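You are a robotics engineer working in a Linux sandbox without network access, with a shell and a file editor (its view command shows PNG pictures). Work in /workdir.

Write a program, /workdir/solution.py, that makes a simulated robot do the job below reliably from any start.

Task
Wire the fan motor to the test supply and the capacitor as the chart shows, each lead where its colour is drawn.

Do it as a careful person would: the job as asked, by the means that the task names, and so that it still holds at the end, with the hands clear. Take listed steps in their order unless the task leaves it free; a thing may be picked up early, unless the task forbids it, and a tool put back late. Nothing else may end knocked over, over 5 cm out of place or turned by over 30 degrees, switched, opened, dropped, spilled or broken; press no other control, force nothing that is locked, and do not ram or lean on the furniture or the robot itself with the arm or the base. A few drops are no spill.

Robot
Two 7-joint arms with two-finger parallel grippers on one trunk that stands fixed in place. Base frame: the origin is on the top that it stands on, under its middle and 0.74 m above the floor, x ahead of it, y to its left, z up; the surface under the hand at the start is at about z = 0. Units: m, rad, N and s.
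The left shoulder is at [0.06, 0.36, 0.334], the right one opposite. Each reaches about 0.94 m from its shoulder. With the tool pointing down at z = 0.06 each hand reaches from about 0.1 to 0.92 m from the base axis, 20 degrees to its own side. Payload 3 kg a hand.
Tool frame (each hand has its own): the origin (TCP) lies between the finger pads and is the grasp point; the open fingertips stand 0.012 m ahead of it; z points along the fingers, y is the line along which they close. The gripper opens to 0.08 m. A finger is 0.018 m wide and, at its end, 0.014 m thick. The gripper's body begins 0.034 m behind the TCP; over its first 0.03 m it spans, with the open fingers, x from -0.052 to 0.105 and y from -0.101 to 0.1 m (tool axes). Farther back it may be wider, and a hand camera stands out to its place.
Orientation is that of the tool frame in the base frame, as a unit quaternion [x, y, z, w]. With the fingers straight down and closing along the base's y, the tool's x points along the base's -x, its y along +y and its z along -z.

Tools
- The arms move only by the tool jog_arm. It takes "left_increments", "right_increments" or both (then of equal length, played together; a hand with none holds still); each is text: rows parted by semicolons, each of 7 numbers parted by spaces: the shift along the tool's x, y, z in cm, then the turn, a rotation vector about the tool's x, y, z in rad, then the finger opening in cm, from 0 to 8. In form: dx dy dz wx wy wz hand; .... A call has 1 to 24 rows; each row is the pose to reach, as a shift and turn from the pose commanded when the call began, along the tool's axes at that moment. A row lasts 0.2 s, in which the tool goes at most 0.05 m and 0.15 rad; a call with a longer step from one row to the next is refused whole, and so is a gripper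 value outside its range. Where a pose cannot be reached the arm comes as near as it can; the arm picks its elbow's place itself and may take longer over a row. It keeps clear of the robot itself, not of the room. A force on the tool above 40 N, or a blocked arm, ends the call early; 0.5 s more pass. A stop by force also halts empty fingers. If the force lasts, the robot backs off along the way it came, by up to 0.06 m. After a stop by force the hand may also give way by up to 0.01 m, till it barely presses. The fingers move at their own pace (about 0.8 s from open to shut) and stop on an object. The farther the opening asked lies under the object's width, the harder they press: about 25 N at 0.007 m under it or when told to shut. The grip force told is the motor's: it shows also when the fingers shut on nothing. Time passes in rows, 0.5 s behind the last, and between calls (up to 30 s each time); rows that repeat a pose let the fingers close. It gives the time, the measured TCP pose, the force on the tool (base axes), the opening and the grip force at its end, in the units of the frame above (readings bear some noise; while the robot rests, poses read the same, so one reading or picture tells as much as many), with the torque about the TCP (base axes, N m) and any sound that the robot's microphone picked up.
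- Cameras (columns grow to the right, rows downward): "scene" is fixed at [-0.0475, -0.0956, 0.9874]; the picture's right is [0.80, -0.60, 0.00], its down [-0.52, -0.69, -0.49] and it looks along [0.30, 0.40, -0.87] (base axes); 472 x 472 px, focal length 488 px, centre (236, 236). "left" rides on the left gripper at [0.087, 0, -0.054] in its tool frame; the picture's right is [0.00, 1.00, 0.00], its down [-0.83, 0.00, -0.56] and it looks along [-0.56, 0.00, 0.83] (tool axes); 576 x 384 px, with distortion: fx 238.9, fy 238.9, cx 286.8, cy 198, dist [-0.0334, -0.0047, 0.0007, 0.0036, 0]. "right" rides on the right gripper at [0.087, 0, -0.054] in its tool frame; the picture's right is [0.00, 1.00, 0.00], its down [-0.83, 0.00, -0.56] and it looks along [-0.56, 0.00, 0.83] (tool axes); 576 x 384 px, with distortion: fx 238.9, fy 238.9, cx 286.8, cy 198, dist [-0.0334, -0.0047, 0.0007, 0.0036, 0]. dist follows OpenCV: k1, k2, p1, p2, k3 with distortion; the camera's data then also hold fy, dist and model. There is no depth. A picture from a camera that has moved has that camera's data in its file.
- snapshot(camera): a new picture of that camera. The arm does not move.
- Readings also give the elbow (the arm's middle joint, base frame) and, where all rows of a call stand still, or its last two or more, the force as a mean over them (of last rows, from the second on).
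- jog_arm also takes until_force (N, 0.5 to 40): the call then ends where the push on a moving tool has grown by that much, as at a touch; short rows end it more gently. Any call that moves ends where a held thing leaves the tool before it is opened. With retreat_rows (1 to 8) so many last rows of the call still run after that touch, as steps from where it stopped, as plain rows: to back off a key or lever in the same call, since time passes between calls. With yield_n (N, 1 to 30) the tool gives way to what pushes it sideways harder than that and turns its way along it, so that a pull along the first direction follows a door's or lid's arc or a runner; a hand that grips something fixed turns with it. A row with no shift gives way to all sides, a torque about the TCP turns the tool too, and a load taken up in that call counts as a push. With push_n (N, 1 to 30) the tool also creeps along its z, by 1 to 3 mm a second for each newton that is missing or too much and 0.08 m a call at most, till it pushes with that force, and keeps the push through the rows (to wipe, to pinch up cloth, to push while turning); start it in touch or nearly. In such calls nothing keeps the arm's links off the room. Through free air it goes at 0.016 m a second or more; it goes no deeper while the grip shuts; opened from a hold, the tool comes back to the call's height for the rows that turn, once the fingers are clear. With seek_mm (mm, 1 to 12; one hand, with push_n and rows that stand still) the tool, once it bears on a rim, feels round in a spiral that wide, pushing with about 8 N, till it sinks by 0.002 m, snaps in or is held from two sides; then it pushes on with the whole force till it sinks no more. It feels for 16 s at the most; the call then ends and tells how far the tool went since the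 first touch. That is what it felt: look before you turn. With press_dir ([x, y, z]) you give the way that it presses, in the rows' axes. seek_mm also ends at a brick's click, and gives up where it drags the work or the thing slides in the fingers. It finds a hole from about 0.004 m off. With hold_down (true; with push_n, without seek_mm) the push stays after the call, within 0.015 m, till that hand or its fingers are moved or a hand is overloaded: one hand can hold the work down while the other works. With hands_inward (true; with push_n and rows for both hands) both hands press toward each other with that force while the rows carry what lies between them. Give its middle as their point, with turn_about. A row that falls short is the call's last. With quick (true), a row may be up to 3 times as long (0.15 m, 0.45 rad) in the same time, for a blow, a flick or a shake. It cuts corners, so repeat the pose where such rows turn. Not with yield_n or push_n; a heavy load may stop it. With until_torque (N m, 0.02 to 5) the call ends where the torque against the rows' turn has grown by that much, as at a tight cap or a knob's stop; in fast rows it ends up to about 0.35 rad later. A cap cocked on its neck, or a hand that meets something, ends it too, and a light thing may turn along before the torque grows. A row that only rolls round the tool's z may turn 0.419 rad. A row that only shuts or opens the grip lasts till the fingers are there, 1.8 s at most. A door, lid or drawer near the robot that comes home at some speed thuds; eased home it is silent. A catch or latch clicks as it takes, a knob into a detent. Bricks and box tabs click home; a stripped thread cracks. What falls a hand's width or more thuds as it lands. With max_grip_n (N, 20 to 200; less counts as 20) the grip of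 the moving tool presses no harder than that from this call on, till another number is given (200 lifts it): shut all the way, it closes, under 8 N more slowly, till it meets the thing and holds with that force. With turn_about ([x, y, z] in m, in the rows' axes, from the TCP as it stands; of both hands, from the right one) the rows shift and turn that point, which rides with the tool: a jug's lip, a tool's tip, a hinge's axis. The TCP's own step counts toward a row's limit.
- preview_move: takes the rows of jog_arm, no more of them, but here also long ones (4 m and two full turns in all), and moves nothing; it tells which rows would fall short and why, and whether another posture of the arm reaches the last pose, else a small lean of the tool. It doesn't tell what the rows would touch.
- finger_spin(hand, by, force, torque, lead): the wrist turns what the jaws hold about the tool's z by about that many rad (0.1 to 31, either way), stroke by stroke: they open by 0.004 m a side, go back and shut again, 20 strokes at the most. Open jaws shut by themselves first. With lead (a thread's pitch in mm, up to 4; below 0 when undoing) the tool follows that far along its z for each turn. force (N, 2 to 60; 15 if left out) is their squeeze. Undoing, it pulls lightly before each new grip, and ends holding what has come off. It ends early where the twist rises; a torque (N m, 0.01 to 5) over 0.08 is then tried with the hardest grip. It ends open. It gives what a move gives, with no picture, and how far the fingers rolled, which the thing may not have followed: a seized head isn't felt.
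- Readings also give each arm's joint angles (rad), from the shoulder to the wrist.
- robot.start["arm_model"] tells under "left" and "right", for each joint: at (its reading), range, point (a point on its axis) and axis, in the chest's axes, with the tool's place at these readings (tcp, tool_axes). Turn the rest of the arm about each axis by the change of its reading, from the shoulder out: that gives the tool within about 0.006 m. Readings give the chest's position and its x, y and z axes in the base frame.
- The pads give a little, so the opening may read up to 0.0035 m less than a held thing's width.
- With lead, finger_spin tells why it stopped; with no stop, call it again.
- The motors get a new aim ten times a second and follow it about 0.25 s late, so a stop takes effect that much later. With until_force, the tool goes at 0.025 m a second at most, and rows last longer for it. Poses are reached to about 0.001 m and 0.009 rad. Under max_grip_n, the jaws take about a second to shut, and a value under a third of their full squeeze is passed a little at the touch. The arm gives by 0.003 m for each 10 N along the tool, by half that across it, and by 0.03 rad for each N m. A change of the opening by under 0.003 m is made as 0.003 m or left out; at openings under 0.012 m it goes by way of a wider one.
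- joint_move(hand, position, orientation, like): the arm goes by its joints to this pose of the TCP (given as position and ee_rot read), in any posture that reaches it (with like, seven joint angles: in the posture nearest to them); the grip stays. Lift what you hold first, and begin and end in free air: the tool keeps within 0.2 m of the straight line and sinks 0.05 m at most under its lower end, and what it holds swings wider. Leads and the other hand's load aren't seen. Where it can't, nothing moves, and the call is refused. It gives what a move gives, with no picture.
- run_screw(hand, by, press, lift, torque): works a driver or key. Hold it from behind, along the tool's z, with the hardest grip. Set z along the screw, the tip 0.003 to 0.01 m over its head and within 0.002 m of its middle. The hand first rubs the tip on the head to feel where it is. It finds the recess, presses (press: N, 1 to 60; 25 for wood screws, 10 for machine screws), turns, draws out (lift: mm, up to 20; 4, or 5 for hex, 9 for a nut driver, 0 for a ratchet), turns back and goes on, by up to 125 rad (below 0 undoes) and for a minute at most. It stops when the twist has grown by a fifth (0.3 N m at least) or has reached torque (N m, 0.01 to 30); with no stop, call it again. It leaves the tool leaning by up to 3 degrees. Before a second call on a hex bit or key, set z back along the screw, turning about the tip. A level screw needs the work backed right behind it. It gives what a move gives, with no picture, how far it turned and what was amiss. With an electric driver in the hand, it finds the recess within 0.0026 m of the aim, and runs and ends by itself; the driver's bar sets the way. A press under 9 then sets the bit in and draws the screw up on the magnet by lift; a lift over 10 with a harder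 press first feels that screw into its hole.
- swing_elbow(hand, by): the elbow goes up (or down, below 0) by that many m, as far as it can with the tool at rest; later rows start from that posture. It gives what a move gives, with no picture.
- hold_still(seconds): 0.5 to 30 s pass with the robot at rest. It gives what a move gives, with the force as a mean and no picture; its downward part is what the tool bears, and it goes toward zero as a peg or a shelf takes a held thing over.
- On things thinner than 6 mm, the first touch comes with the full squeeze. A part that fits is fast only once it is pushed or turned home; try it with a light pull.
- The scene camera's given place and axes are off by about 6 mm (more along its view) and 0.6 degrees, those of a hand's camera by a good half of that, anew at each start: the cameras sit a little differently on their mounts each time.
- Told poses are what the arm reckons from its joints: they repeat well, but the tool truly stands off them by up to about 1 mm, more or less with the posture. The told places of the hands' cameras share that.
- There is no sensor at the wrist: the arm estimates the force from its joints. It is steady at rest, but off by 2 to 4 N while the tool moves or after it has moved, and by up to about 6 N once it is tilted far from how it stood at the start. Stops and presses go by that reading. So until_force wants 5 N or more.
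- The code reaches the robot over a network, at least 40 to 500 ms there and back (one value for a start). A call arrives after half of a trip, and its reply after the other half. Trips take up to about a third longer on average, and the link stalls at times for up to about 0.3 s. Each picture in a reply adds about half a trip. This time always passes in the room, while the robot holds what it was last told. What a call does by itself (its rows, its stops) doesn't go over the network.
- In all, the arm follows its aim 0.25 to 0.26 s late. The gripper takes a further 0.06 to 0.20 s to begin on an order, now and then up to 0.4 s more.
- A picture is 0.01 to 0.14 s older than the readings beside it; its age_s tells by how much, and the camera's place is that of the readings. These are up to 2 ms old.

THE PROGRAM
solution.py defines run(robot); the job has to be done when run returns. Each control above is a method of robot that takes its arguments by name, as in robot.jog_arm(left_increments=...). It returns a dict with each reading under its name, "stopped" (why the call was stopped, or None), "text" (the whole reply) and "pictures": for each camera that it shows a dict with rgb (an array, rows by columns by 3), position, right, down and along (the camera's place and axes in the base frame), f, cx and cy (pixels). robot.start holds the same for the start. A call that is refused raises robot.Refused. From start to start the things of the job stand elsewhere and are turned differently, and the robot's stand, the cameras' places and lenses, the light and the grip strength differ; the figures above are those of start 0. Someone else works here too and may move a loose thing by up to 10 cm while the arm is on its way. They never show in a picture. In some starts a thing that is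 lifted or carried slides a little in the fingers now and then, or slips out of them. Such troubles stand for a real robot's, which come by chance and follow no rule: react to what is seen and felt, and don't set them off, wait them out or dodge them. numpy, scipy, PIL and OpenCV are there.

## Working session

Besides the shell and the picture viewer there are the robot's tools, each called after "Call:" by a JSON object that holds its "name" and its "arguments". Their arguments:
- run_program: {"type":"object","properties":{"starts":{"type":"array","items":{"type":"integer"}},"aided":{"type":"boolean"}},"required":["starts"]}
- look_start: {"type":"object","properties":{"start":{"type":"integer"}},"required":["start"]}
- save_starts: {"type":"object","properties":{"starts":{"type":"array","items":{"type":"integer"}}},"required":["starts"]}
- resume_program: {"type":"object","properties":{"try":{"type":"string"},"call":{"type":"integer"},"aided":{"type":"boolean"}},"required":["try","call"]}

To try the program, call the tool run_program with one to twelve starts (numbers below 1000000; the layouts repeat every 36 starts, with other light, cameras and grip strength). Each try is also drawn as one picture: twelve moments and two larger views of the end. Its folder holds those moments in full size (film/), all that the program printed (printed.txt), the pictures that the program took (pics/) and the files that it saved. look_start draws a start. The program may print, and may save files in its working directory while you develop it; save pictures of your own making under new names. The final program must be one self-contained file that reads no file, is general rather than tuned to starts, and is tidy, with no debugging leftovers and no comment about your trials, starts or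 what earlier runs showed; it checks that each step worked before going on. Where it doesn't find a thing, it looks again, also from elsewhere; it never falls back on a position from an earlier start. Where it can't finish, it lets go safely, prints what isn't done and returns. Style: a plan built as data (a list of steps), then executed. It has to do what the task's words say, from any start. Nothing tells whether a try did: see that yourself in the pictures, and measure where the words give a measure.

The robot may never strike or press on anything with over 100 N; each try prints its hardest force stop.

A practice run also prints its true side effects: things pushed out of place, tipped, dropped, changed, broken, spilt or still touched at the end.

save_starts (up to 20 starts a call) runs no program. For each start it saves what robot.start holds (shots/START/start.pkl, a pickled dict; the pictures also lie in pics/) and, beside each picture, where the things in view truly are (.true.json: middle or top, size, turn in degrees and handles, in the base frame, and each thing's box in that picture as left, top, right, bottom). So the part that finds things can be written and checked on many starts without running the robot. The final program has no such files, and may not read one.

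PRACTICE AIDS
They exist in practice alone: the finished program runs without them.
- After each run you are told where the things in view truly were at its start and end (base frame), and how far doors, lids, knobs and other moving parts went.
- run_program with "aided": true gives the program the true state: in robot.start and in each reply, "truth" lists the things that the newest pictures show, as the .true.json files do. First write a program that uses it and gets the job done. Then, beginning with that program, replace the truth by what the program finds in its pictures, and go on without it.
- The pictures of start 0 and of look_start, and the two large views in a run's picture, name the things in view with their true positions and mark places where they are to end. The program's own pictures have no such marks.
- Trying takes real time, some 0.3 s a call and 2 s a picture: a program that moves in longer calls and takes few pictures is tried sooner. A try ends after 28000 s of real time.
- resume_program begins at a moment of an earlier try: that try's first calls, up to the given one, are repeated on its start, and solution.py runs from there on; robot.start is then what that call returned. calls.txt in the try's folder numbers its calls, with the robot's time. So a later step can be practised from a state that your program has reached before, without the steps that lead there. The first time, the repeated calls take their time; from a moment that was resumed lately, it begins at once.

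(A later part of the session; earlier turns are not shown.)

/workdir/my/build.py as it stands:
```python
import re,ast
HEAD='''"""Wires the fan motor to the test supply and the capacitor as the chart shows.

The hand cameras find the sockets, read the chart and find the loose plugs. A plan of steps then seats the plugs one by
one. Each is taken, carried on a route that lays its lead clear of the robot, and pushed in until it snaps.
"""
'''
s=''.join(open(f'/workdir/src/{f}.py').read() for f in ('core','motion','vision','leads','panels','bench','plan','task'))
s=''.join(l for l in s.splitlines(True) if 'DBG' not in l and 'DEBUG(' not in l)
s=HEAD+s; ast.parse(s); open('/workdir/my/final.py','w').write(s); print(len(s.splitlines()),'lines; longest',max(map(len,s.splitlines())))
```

View /workdir/my/z.png

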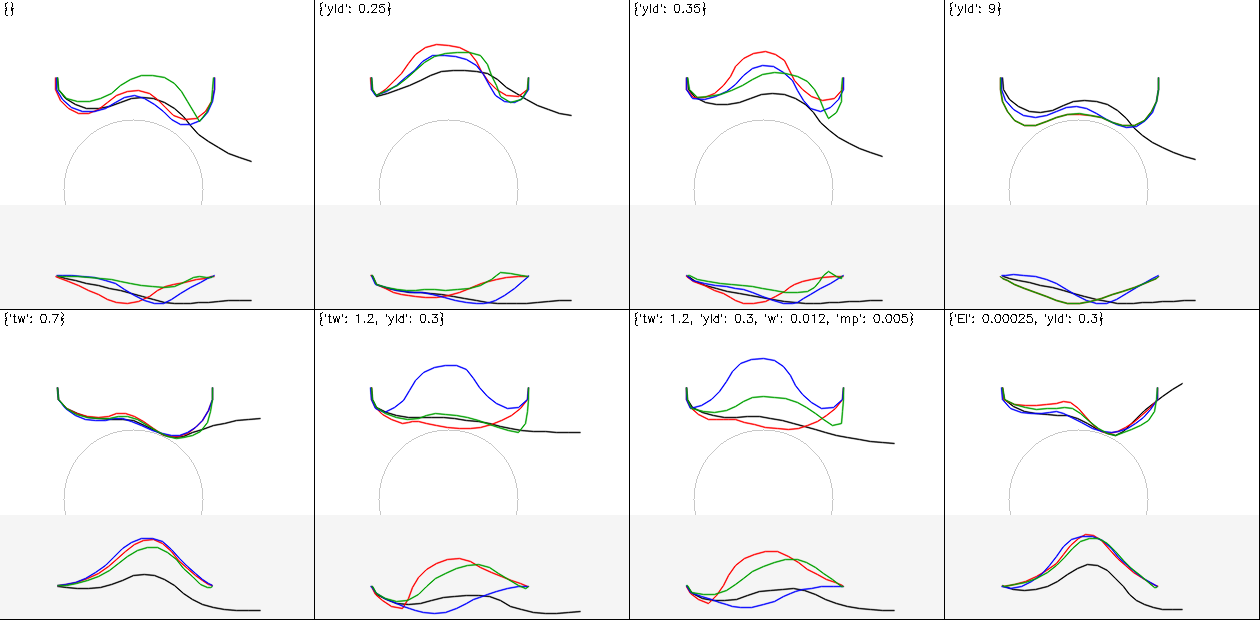

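```bash
cd /workdir; ls; wc -l src/*.py my/debug.py my/build.py
```

```text
bak
my
pics
runs
shots
solution.py
src
start0
  246 src/bench.py
  239 src/core.py
  144 src/leads.py
  321 src/motion.py
  116 src/panels.py
  274 src/plan.py
  231 src/task.py
  106 src/vision.py
   39 my/debug.py
   10 my/build.py
 1726 total
```

```bash
cd /workdir; cat src/core.py src/motion.py
```

```text
from collections import namedtuple
from contextlib import contextmanager, suppress
from itertools import islice, product

import cv2
import numpy as np
from scipy import ndimage
from scipy.linalg import block_diag
from scipy.optimize import least_squares
from scipy.sparse.csgraph import dijkstra
from scipy.spatial.transform import Rotation

PI = np.pi
EX, EY, EZ = np.eye(3)
DOWN = np.diag([-1.0, 1.0, -1.0])
HANDS = ("left", "right")


class Trouble(Exception):
    """A step did not work out."""


class Stuck(Exception):
    """It is not safe to go on."""


# ---------------------------------------------------------------- geometry

def turn(axis, angle):
    """Rotation matrices about base axis 0, 1 or 2."""
    angle = np.asarray(angle, float)
    i, j = (axis + 1) % 3, (axis + 2) % 3
    out = np.zeros(angle.shape + (3, 3))
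    out[..., axis, axis] = 1
    out[..., i, i] = out[..., j, j] = np.cos(angle)
    out[..., j, i] = np.sin(angle)
    out[..., i, j] = -np.sin(angle)
    return out


def unit(v):
    return v / np.linalg.norm(v, axis=-1, keepdims=True)


def norm(v):
    return np.linalg.norm(v, axis=-1)


def heading(angle):
    return np.array([np.cos(angle), np.sin(angle), 0.0])


def wrap(angle):
    return (angle + PI) % (2 * PI) - PI


def tool_axes(yaw, pitch=0.0, roll=0.0):
    """The tool's axes with the camera looking along yaw; pitch leans the fingers that way."""
    return turn(2, yaw) @ turn(0, roll) @ turn(1, -pitch) @ DOWN


def angle_between(a, b):
    return np.arccos(np.clip((np.einsum("...ij,...ij", a, b) - 1) / 2, -1, 1))


def grid(*spans):
    return np.stack(np.meshgrid(*spans, indexing="ij"), -1).reshape(-1, len(spans))


def between(first, second, share):
    """The pose that lies a share of the way from one (position, axes) to another."""
    spin = Rotation.from_matrix(first[1].T @ second[1]).as_rotvec()
    return first[0] + (second[0] - first[0]) * share, first[1] @ Rotation.from_rotvec(spin * share).as_matrix()


def shifted(pose, shift):
    return pose[0] + shift, pose[1]


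def withdrawn(pose, distance):
    return shifted(pose, -distance * pose[1][:, 2])


class Box:
    """An obstacle given by two corners in its own frame; with round_about, the cylinder about that axis within them."""

    def __init__(self, low, high, origin=(0, 0, 0), axes=np.eye(3), round_about=None):
        low, high = np.array(low, float), np.array(high, float)
        self.axes, self.round_about = axes, round_about
        self.middle = np.asarray(origin) + axes @ (low + high) / 2
        self.half = (high - low) / 2

    def distance(self, points):
        local = np.abs((points - self.middle) @ self.axes)
        d = local - self.half
        if self.round_about is not None:
            k = self.round_about
            d = np.stack([d[..., k], np.hypot(local[..., k - 1], local[..., k - 2]) - self.half[k - 1]], -1)
        out = np.maximum(d, 0)
        return np.sqrt(np.einsum("...i,...i", out, out)) + np.minimum(d.max(-1), 0)

    def hides(self, eye, points):
        rays = (points - eye) @ self.axes + 1e-9
        hits = (np.array([-self.half, self.half])[:, None] - (eye - self.middle) @ self.axes) / rays
        return np.maximum(hits.min(0).max(1), 0) < np.minimum(hits.max(0).min(1), 1)


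# ---------------------------------------------------------------- the arms

# Link lengths (a, d, alpha) of the right arm; the left one is its mirror image.
LINKS = [(0, 0, 0), (0, 0, -PI / 2), (0, 0.316, PI / 2), (0.0825, 0, PI / 2),
         (-0.0825, 0.384, -PI / 2), (0, 0, PI / 2), (0.088, 0, PI / 2)]
SIGNS = np.array([1, 1, 1, -1, 1, -1, 1.0])
OFFSETS = np.array([0, 0, 0, 0, 0, PI, PI / 4])
WRIST_TO_TCP = 0.207
FLANGE = turn(2, 3 * PI / 4)

# Balls (link, x, y, z, radius) that fill the arm; link 0 is the foot, link 8 the tool, its fingers last.
BALLS = np.array(
    [(0, 0, 0, z, 0.083) for z in (-0.304, -0.269, -0.234, -0.209)]
    + [(0, -0.09, 0.035, -0.3, 0.065), (0, -0.09, -0.035, -0.3, 0.065), (0, -0.06, 0, -0.264, 0.065),
       (1, 0, 0, -0.17, 0.06), (1, 0, 0, -0.12, 0.06), (1, 0, -0.04, -0.06, 0.055),
       (1, 0, -0.03, 0, 0.06), (1, 0, -0.075, 0, 0.056),
       (2, 0, 0, 0.03, 0.06), (2, 0, 0, 0.075, 0.056), (2, 0, -0.06, 0.04, 0.055),
       (2, 0, -0.12, 0, 0.06), (2, 0, -0.17, 0, 0.06),
       (3, 0, 0, -0.1, 0.06), (3, 0, 0, -0.06, 0.055), (3, 0.04, 0.03, -0.03, 0.05),
       (3, 0.08, 0.06, 0, 0.055), (3, 0.08, 0.02, 0, 0.055),
       (4, 0, 0, 0.02, 0.055), (4, 0, 0, 0.06, 0.055), (4, -0.04, 0.04, 0.03, 0.05),
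       (4, -0.08, 0.06, 0, 0.055), (4, -0.08, 0.095, 0, 0.06),
       (5, 0, 0, -0.22, 0.06), (5, 0, 0.05, -0.18, 0.045), (5, 0, 0.08, -0.14, 0.033),
       (5, 0, 0.085, -0.11, 0.033), (5, 0, 0.09, -0.08, 0.033), (5, 0, 0.095, -0.05, 0.033),
       (5, 0, 0.03, 0, 0.05), (5, 0, 0.082, 0, 0.05),
       (6, 0, 0, 0, 0.048), (6, 0.04, 0, 0, 0.045), (6, 0.088, 0.048, 0, 0.045),
       (6, 0.088, 0.02, 0, 0.047), (6, 0.088, -0.015, 0, 0.047),
       (7, 0, 0, 0.07, 0.047), (7, 0.035, 0.035, 0.08, 0.028), (7, 0.05, 0.05, 0.083, 0.022)]
    + [(8, 0, y, -0.056, 0.021) for y in (-0.078, -0.05, 0.05, 0.078)]
    + [(8, x, y, -0.04, 0.005) for x in (-0.014, 0.014) for y in (-0.05, -0.025, 0, 0.025, 0.05)]
    + [(8, x, y, -0.04, 0.005) for x in (-0.006, 0.006) for y in (-0.092, 0.092)]
    + [(8, x, y, -0.06, 0.009) for x in (-0.011, 0.011) for y in (-0.091, 0.091)]
    + [(8, 0, y, -0.082, 0.026) for y in (-0.075, -0.04, 0.04, 0.075)]
    + [(8, 0, 0, -0.078, 0.031), (8, 0.055, 0, -0.076, 0.01), (8, 0.092, 0, -0.062, 0.013)]
    + [(8, x, y, z, 0.004) for x, z in ((0.095, -0.053), (0.083, -0.061)) for y in (-0.009, 0.009)]
    + [(8, x, y, z, 0.003) for x, z in ((-0.033, -0.047), (-0.049, -0.047), (-0.049, -0.072)) for y in (-0.015, 0.015)]
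    + [(8, 0, s * y, z, r) for y, z, r in ((0.007, 0.003, 0.009), (0.012, -0.012, 0.01), (0.014, -0.026, 0.011))
       for s in (-1, 1)])
BALL_LINK = BALLS[:, 0].astype(int)
RADII = BALLS[:, 4]
FINGER = np.arange(len(BALLS)) >= len(BALLS) - 6
TOOL = BALL_LINK == 8
INNER, OUTER = (BALL_LINK > 0) & (BALL_LINK < 5 + (BALLS[:, 3] < -0.06)), BALL_LINK >= 5
# For the balls of one arm that can meet, the distance at which they touch.
TOUCH = np.array([[ra + rb if a <= 2 or b - a >= 3 else -1 for b, rb in zip(BALL_LINK[OUTER], RADII[OUTER])]
                  for a, ra in zip(BALL_LINK[INNER], RADII[INNER])])


def ball_places(opening):
    local = BALLS[:, 1:4].copy()
    local[FINGER, 1] += np.sign(local[FINGER, 1]) * opening / 2
    return local


def gaps(a, b):
    """Distances between two sets of points, for many postures at once."""
    square = (a * a).sum(-1)[..., None] + (b * b).sum(-1)[..., None, :] - 2 * a @ np.swapaxes(b, -1, -2)
    return np.sqrt(np.maximum(square, 0))


class Arm:
    """Kinematics of one arm."""

    def __init__(self, hand, start):
        model = start["arm_model"][hand]
        self.mirror = np.array([1, -1 if hand == "left" else 1, 1.0])
        self.shoulder = np.array(start["chest position"]) + model["point"][1]
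        self.range = np.array(model["range"])

    def frames(self, q):
        q = np.atleast_2d(q) * SIGNS + OFFSETS
        axes, points = [np.broadcast_to(np.eye(3), (len(q), 3, 3))], [np.zeros((len(q), 3))]
        for i, (a, d, alpha) in enumerate(LINKS):
            r = axes[-1] @ turn(0, alpha)
            points.append(points[-1] + r[:, :, 0] * a + r[:, :, 2] * d)
            axes.append(r @ turn(2, q[:, i]))
        points.append(points[-1] + axes[-1][:, :, 2] * WRIST_TO_TCP)
        axes.append(axes[-1] @ FLANGE * self.mirror)
        return self.shoulder + np.stack(points, 1) * self.mirror, np.stack(axes, 1) * self.mirror[:, None]

    def pose(self, q):
        points, axes = self.frames(q)
        return (points[0, -1], axes[0, -1]) if np.ndim(q) == 1 else (points[:, -1], axes[:, -1])

    def balls(self, q, opening):
        points, axes = self.frames(q)
        return points[:, BALL_LINK] + (axes[:, BALL_LINK] @ ball_places(opening)[:, :, None])[..., 0]

    def slack(self, q):
        """How far the joints are from their stops."""
        return np.minimum(q - self.range[:, 0], self.range[:, 1] - q).min(-1)

    def postures(self, position, axes, count=90):
        """The joint angles that reach a pose, sampled along the last joint."""
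        axes = self.mirror[:, None] * axes * self.mirror
        t7 = np.linspace(self.range[6, 0] + 0.05, self.range[6, 1] - 0.05, count) + OFFSETS[6]
        r6 = axes @ FLANGE.T @ turn(2, -t7) @ turn(0, -PI / 2)
        home = axes[:, 2] * WRIST_TO_TCP + LINKS[6][0] * r6[:, :, 0] - (position - self.shoulder) * self.mirror
        upper, lower, crank = LINKS[2][1], LINKS[4][1], LINKS[3][0]
        l1, l2 = np.hypot(upper, crank), np.hypot(lower, crank)
        u = np.einsum("nji,nj->ni", r6, home)
        with np.errstate(invalid="ignore"):
            t4 = (np.arccos((l1 ** 2 + l2 ** 2 - norm(home) ** 2) / (2 * l1 * l2))
                  + np.arctan2(upper, crank) + np.arctan2(lower, crank) - 2 * PI)
            side = np.sign(crank - crank * np.cos(t4) - upper * np.sin(t4))
            rise = np.arcsin((crank * np.sin(t4) - upper * np.cos(t4) - lower) / np.hypot(u[:, 0], u[:, 1]))
        found = []
        for t6 in (rise, PI - rise):
            t6 = (t6 - np.arctan2(u[:, 1], u[:, 0]) + 1.2) % (2 * PI) - 1.2
            r56 = turn(0, PI / 2) @ turn(2, t6)
            v = np.einsum("nij,nj->ni", r56, u)
            t5 = np.arctan2(-v[:, 1] * side, v[:, 0] * side)
            r3 = r6 @ np.swapaxes(turn(0, PI / 2) @ turn(2, t4) @ turn(0, -PI / 2) @ turn(2, t5) @ r56, 1, 2)
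            for s in (1, -1):
                found.append(np.stack([np.arctan2(s * r3[:, 1, 2], s * r3[:, 0, 2]),
                                       s * np.arccos(np.clip(r3[:, 2, 2], -1, 1)),
                                       np.arctan2(s * r3[:, 2, 1], -s * r3[:, 2, 0]), t4, t5, t6, t7], 1))
        q = (np.vstack(found) - OFFSETS) * SIGNS
        return q[self.slack(q) > 0]

    def follow(self, q, position, axes):
        """Moves postures by the shortest way to a pose near by; tells which of them get there."""
        for step in range(5):
            points, frames = self.frames(q)
            miss = np.c_[position - points[:, -1],
                         0.2 * Rotation.from_matrix(axes @ np.swapaxes(frames[:, -1], 1, 2)).as_rotvec()]
            hinges = frames[:, 1:8, :, 2] * SIGNS[:, None] * self.mirror[1]
            jacobian = np.concatenate([np.cross(hinges, points[:, -1:] - points[:, 1:8]), 0.2 * hinges], -1)
            if step < 4:
                square = np.swapaxes(jacobian, 1, 2) @ jacobian + 1e-5 * np.eye(6)
                q = q + np.clip((jacobian @ np.linalg.solve(square, miss[..., None]))[..., 0], -0.2, 0.2)
        return q, norm(miss) < 0.001


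# ---------------------------------------------------------------- moving

POLE = Box((-0.022, -0.022, 0), (0.022, 0.022, 1.0), round_about=2)
POLE_BASE = [Box((-0.057, -0.057, 0), (0.057, 0.057, 0.085), round_about=2), Box((-0.13, -0.034, 0.075), (0.086, 0.034, 0.115))]
KEEP_OFF = 0.021  # the gap that the controller keeps between parts of the robot
PARKED = {"left": np.array([0, -0.3, -1.0, 1.9, 0, 1.5, 0]), "right": np.array([0.0, -0.45, 0, 1.9, 0, 1.5, 0])}
CABLE_LAYER = 0.055  # empty hands travel above the cables
BARRED, TOUCHING = 100.0, 3.5
PART = 8


def other(hand):
    return HANDS[hand == "left"]


class Body:
    """The robot: its readings, its room to move, and its motions. One arm works while the other is parked."""

    def __init__(self, robot):
        self.robot = robot
        self.state = robot.start
        self.arms = {hand: Arm(hand, robot.start) for hand in HANDS}
        self.opening = {hand: self.width(hand) for hand in HANDS}
        self.resting = {hand: self.arms[hand].balls(self.joints(hand), 0.08)[0] for hand in HANDS}
        self.furniture, self.clutter = [], []
        self.random = np.random.default_rng(1)
        self.knocks, self.wary = 0, False

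    def heed(self, reply):
        """Takes in the robot's reply to a move. After a knock the arm feels its way, and after a few it stops for good."""
        self.state = reply
        if "passed its limit" in (reply["stopped"] or ""):
            print("DBG KNOCK", reply["stopped"][:90], reply["left_position"], reply["right_position"])
            self.knocks, self.wary = self.knocks + 1, True
            if self.knocks > 4:
                raise Stuck("the arm keeps running into something")

    def joints(self, hand):
        return np.array(self.state[hand + "_joint angles"])

    def pose(self, hand):
        return np.array(self.state[hand + "_position"]), Rotation.from_quat(self.state[hand + "_ee_rot"]).as_matrix()

    def width(self, hand):
        return self.state[hand + "_gripper_width"]

    def room(self, points, floor=0.0):
        """How far points are from the bench and what stands on it."""
        return np.min([points[..., 2] - floor] + [box.distance(points) for box in POLE_BASE + self.furniture + self.clutter], 0)

    def tool_clearance(self, poses, opening):
        """For each pose of a hand: the gap to the robot's feet and pole beyond what must be kept, and to the room."""
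        points = np.array([position + ball_places(opening)[TOOL] @ axes.T for position, axes in poses])
        feet = np.vstack([balls[BALL_LINK == 0] for balls in self.resting.values()])
        own = np.minimum((gaps(points, feet) - np.tile(RADII[BALL_LINK == 0], 2)).min(2), POLE.distance(points))
        return (own - RADII[TOOL]).min(1) - KEEP_OFF, (self.room(points, -0.02 * FINGER[TOOL]) - RADII[TOOL]).min(1)

    def clearance(self, hand, q, opening, floor=0.0):
        """The same two gaps for postures of an arm, ball by ball."""
        balls = self.arms[hand].balls(q, opening)
        bulky, foot, moving, far = RADII > 0.011, BALL_LINK == 0, BALL_LINK > 1, BALL_LINK > 3
        still, sizes = np.vstack([self.resting[other(hand)][bulky], balls[0, foot]]), np.r_[RADII[bulky], RADII[foot]]
        own, room = np.ones((2,) + balls.shape[:2])
        own[:, moving] = POLE.distance(balls[:, moving]) - RADII[moving]
        own[:, far] = np.minimum(own[:, far], (gaps(balls[:, far], still) - sizes).min(2) - RADII[far])
        own[:, OUTER] = np.minimum(own[:, OUTER], (gaps(balls[:, INNER], balls[:, OUTER]) - TOUCH).min(1))
        room[:, moving] = self.room(balls[:, moving], floor) - RADII[moving]
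        return own - KEEP_OFF, room

    def strain(self, hand, q):
        """A cost for how near the arm's links come to stops and obstacles."""
        own, room = (gap[:, ~TOOL].min(1) for gap in self.clearance(hand, q, 0.02))
        slack = self.arms[hand].slack(q)
        cost = 4 * np.exp(-own.clip(0) / 0.015) + 2 * np.exp(-room.clip(0) / 0.015) + 3 * np.exp(-slack.clip(0) / 0.1)
        return cost + BARRED * ((own < 0) | (room < 0.005) | (slack < 0.04))

    def postures(self, hand, pose, count=14):
        """Some easy and unlike postures for a pose."""
        q = self.arms[hand].postures(*pose, 64)
        if not len(q):
            return q
        cost, chosen = self.strain(hand, q), []
        for i in np.argsort(cost):
            if cost[i] < BARRED and len(chosen) < count and all(norm(q[i] - q[j]) > 0.45 for j in chosen):
                chosen.append(i)
        return q[chosen]

    def track(self, hand, q, poses):
        """The paths of postures as the tool passes through the poses, and which of them are lost on the way."""
        paths, lost = [], np.zeros(len(q), bool)
        for pose in poses:
            last = q
            q, there = self.arms[hand].follow(q, *pose)
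            lost |= ~there | (np.abs(q - last).max(1) > 0.6)
            paths.append(q)
        return np.stack(paths, 1), lost

    def crowding(self, hand, paths, free, leeway):
        """How hard paths press on their bounds, from 0 to TOUCHING and beyond; the tool counts at its free poses only."""
        arm, q = self.arms[hand], paths.reshape(-1, 7)
        counted = np.resize(free, len(q))[:, None]
        spaces = [np.where(counted | ~TOOL, gap, 1) for gap in self.clearance(hand, q, 0.013)]
        spaces += [np.where(counted, leeway(*arm.pose(q)), 1), 0.1 * (q - arm.range[:, 0]), 0.1 * (arm.range[:, 1] - q)]
        return np.logaddexp(0, TOUCHING - np.hstack(spaces) / 0.004).reshape(paths.shape[:-1] + (-1,))

    def thread(self, hand, poses):
        """A rough path of postures through poses; it passes over those that are out of reach."""
        layers = {i: self.arms[hand].postures(*pose, 72) for i, pose in enumerate(poses) if i % 2 or i in (0, len(poses) - 1)}
        paths, totals, passed = None, None, []
        for i, q in layers.items():
            if not len(q):
                continue
            costs = 2 * np.minimum(self.strain(hand, q), 15)
            if passed:
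                sums = totals + 40 * gaps(q, paths[:, -1]) ** 2 / (i - passed[-1])
                paths, totals = np.concatenate([paths[sums.argmin(1)], q[:, None]], 1), sums.min(1) + costs
            else:
                paths, totals = q[:, None], costs
            passed.append(i)
        return np.array([np.interp(np.arange(len(poses)), passed, joint) for joint in paths[totals.argmin()].T]).T

    def ease(self, hand, poses, free, leeway):
        """A path of postures that keeps off its bounds, and strictly to the poses that are not free; and its cost."""
        arm, path = self.arms[hand], self.thread(hand, poses)
        places, frames = (np.array(part) for part in zip(*poses))
        weights = np.repeat(np.where(free[:, None], [30, 3], [1500, 300]), 3, 1)
        nodes = np.eye(len(path))
        steps = np.diff(nodes, axis=0)
        smooth = np.kron(40 * steps.T @ steps, np.eye(7))
        blend = np.vstack([nodes, (nodes[1:] + nodes[:-1])[free[1:] | free[:-1]] / 2])
        spread, between_nodes = np.kron(blend, np.eye(7)), len(blend) - len(path)
        best = (np.inf, path, BARRED)
        for count in range(24):
            path[~free] = arm.follow(path[~free], places[~free], frames[~free])[0]
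            paths = blend @ path + 1e-5 * np.eye(8, 7, -1)[:, None]
            position, axes = arm.pose(paths[:, :len(path)].reshape(-1, 7))
            spin = Rotation.from_matrix(axes @ np.tile(frames, (8, 1, 1)).swapaxes(1, 2)).as_rotvec()
            astray = np.c_[position - np.tile(places, (8, 1)), spin].reshape(8, -1, 6) * weights
            misses = np.concatenate([np.pad(astray, ((0, 0), (0, between_nodes), (0, 0))),
                                     self.crowding(hand, paths, np.r_[free, [True] * between_nodes], leeway)], -1)
            total = (misses[0] ** 2).sum() + path.ravel() @ smooth @ path.ravel()
            if total < best[0]:
                gain, worst = best[0] - total, np.abs(misses[0]).max()
                best = (total, path, worst + total / 50 + BARRED * (worst > TOUCHING - 0.5 or np.abs(steps @ path).max() > 0.5))
                if gain < 0.01 * total:
                    break
            slopes = np.moveaxis(misses[1:] - misses[0], 0, 1) / 1e-5
            curve = spread.T @ block_diag(*slopes @ slopes.swapaxes(1, 2)) @ spread + smooth + (1 + count) * np.eye(path.size)
            step = np.linalg.solve(curve, spread.T @ (slopes @ misses[0, ..., None]).ravel() + smooth @ path.ravel())
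            path = path - step.reshape(-1, 7) * min(1, 0.3 / np.abs(step).max())
        return best[1:]

    def find_path(self, hand, begin, goal, tries):
        """Joint-space waypoints for an empty hand between two postures, or None."""
        arm, ends = self.arms[hand], np.array([begin, goal])
        wanted = np.array([[0.016], [0.02], [0.012]])

        def margins(q):
            return np.array([gap.min(1) for gap in self.clearance(hand, q, self.width(hand), CABLE_LAYER)] + [0.1 * arm.slack(q)])

        def free(q):
            away = np.abs(q[:, None] - ends).max(2) * 0.04 - 0.003
            return (margins(q) > np.minimum((at_ends[:, None] + away).min(2), wanted)).all(0)

        def passable(a, b):
            q = np.linspace(a, b, int(np.abs(b - a).max() / 0.04) + 2)
            points = arm.pose(q)[0]
            line = np.linspace(points[0], points[-1], len(q))
            return norm(points - line).max() < 0.12 and points[:, 2].min() > line[:, 2].min() - 0.04 and free(q).all()

        def grow(tree, target):
            """Extends a tree toward a posture, as far as the way is free."""
            nodes, parents = tree
            i = int(np.argmin(norm(np.array(nodes) - target)))
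            step = (target - nodes[i]) * min(1, 0.4 / (norm(target - nodes[i]) + 1e-9))
            q = nodes[i] + np.linspace(0, 1, 8)[1:, None] * step
            count = np.cumprod(free(q)).sum()
            if count > 1:
                nodes.append(q[count - 1])
                parents.append(i)
            return count

        def branch(nodes, parents):
            chain = [len(nodes) - 1]
            while chain[-1]:
                chain.append(parents[chain[-1]])
            return [nodes[i] for i in chain]

        at_ends = margins(ends)
        if passable(begin, goal):
            return [goal]
        trees = [([begin], [0]), ([goal], [0])]
        for tree, end in zip(trees, ends):
            for q in self.track(hand, end[None], [shifted(arm.pose(end), 0.03 * i * EZ) for i in (1, 2, 3)])[0][0]:
                grow(tree, q)
        for n in range(tries):
            first, second = trees[::1 if n % 2 else -1]
            if n % 4 < 2:
                target = begin + (goal - begin) * self.random.random() + self.random.normal(size=7) * (0.25 + n / tries)
            else:
                target = first[0][int(len(first[0]) * self.random.random() ** 0.5)] + self.random.normal(size=7) * 0.25
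            if grow(first, np.clip(target, arm.range[:, 0] + 0.06, arm.range[:, 1] - 0.06)) > 1:
                while grow(second, first[0][-1]) == 7:
                    if norm(second[0][-1] - first[0][-1]) < 1e-6:
                        return self.shorten(branch(*trees[0])[::-1] + branch(*trees[1])[1:], passable)[1:]
        return None

    def shorten(self, path, passable):
        for _ in range(100):
            if len(path) < 3:
                break
            i = self.random.integers(1, len(path) - 1)
            if passable(path[i - 1], path[i + 1]):
                del path[i]
                continue
            moved = path[i] + ((path[i - 1] + path[i + 1]) / 2 - path[i]) * self.random.random(7)
            if passable(path[i - 1], moved) and passable(moved, path[i + 1]):
                path[i] = moved
        return path

    def swing(self, hand, q):
        """Goes by the joints to a posture; tells whether the robot took the order."""
        position, axes = self.arms[hand].pose(q)
        try:
            self.heed(self.robot.joint_move(hand=hand, position=position.tolist(), like=q.tolist(),
                                            orientation=Rotation.from_matrix(axes).as_quat().tolist()))
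        except self.robot.Refused as why:
            print("DBG refused", hand, q.round(2).tolist(), self.joints(hand).round(2).tolist(), np.min(self.clearance(hand, q, 0.013), 2).round(3).ravel().tolist(), why)
            return False
        if np.abs(self.joints(hand) - q).max() > 0.35: print("DBG swing off", hand, (self.joints(hand) - q).round(2))
        if self.state["stopped"]:
            raise Trouble(f"the {hand} arm was stopped: {self.state['stopped']}")
        return True

    def travel(self, hand, goal):
        """Goes round the obstacles to a posture. A leg that the robot refuses is gone in short steps."""
        for _ in range(3):
            begin = self.joints(hand)
            path = self.find_path(hand, begin, goal, 200)
            if path is None:
                legs = [self.find_path(hand, *ends, 700) for ends in ((begin, PARKED[hand]), (PARKED[hand], goal))]
                if None in legs:
                    break
                path = legs[0] + legs[1]
            for q in path:
                begin = self.joints(hand)
                if self.wary or not self.swing(hand, q):
                    self.sweep(hand, np.linspace(begin, q, int(norm(q - begin) / 0.15) + 2)[1:], 20)
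                if np.abs(self.joints(hand) - q).max() > 0.4:
                    break
            else:
                self.wary = False
                return
        print("DBG noway", hand, self.joints(hand).round(3).tolist(), goal.round(3).tolist(), self.width(hand))
        raise Trouble(f"the {hand} arm found no way")

    def sweep(self, hand, path, force):
        """Takes the tool gently along a path of postures; the arm is set right before it drifts far from them."""
        while len(path):
            poses = [self.arms[hand].pose(q) for q in path[:PART]]
            drift = np.abs(self.track(hand, self.joints(hand)[None], poses)[0][0] - path[:PART]).max(1)
            count = max(1, np.cumprod(drift < 0.22).sum())
            there = self.glide(hand, *poses[:count], until_force=force)
            reached, path = path[count - 1], path[count:]
            print("DBG sweep", there, count, drift[count - 1].round(2), (self.joints(hand) - reached).round(2), self.pose(hand)[0].round(3), self.state["stopped"])
            if self.state["stopped"]:
                raise Trouble(f"the {hand} hand was held up on its way")
            if not there or np.abs(self.joints(hand) - reached).max() > 0.13:
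                self.swing(hand, reached)

    def park(self, hand):
        if norm(self.pose(hand)[0] - self.arms[hand].pose(PARKED[hand])[0]) > 0.02:
            self.travel(hand, PARKED[hand])
        self.resting[hand] = self.arms[hand].balls(self.joints(hand), 0.08)[0]

    @contextmanager
    def alone(self, hand):
        """For planning: takes the other arm as parked."""
        idle = other(hand)
        kept, self.resting[idle] = self.resting[idle], self.arms[idle].balls(PARKED[idle], 0.08)[0]
        yield
        self.resting[idle] = kept

    def go(self, hand, goal):
        """Takes an empty hand to a posture, with the other one out of the way."""
        self.park(other(hand))
        self.travel(hand, goal)

    def effort(self, hand, q):
        return norm((q - self.joints(hand)) * [1, 1, 1, 1, 0.7, 0.7, 0.5])

    def rows(self, hand, poses):
        here, axes = self.pose(hand)
        rows = [np.r_[(p - here) @ axes * 100, Rotation.from_matrix(axes.T @ r).as_rotvec(), self.opening[hand] * 100]
                for p, r in poses]
        return {hand + "_increments": "; ".join(" ".join(f"{value:.4f}" for value in row) for row in rows)}

    def jog(self, hand, poses, **options):
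        """Plays poses, given in the base frame, as the rows of one call."""
        try:
            self.heed(self.robot.jog_arm(**self.rows(hand, poses), **options))
        except self.robot.Refused as why:
            raise Trouble(f"a move of the {hand} hand was refused: {why}") from why
        return self.state

    def glide(self, hand, *poses, step=0.02, until_force=15):
        """Moves the tool in straight lines through poses, until it is held up; tells whether it got there."""
        rows = []
        for first, second in zip((self.pose(hand),) + poses, poses):
            count = int(max(norm(second[0] - first[0]), angle_between(second[1], first[1]) / 6) / step) + 1
            rows += [between(first, second, (i + 1) / count) for i in range(count)]
        for i in range(0, len(rows), 24):
            if self.jog(hand, rows[i:i + 24], until_force=until_force)["stopped"]:
                break
        return norm(self.pose(hand)[0] - poses[-1][0]) < 0.0025 and angle_between(self.pose(hand)[1], poses[-1][1]) < 0.04

    def grip(self, hand, opening):
        self.opening[hand] = opening
        self.jog(hand, [self.pose(hand)])
```

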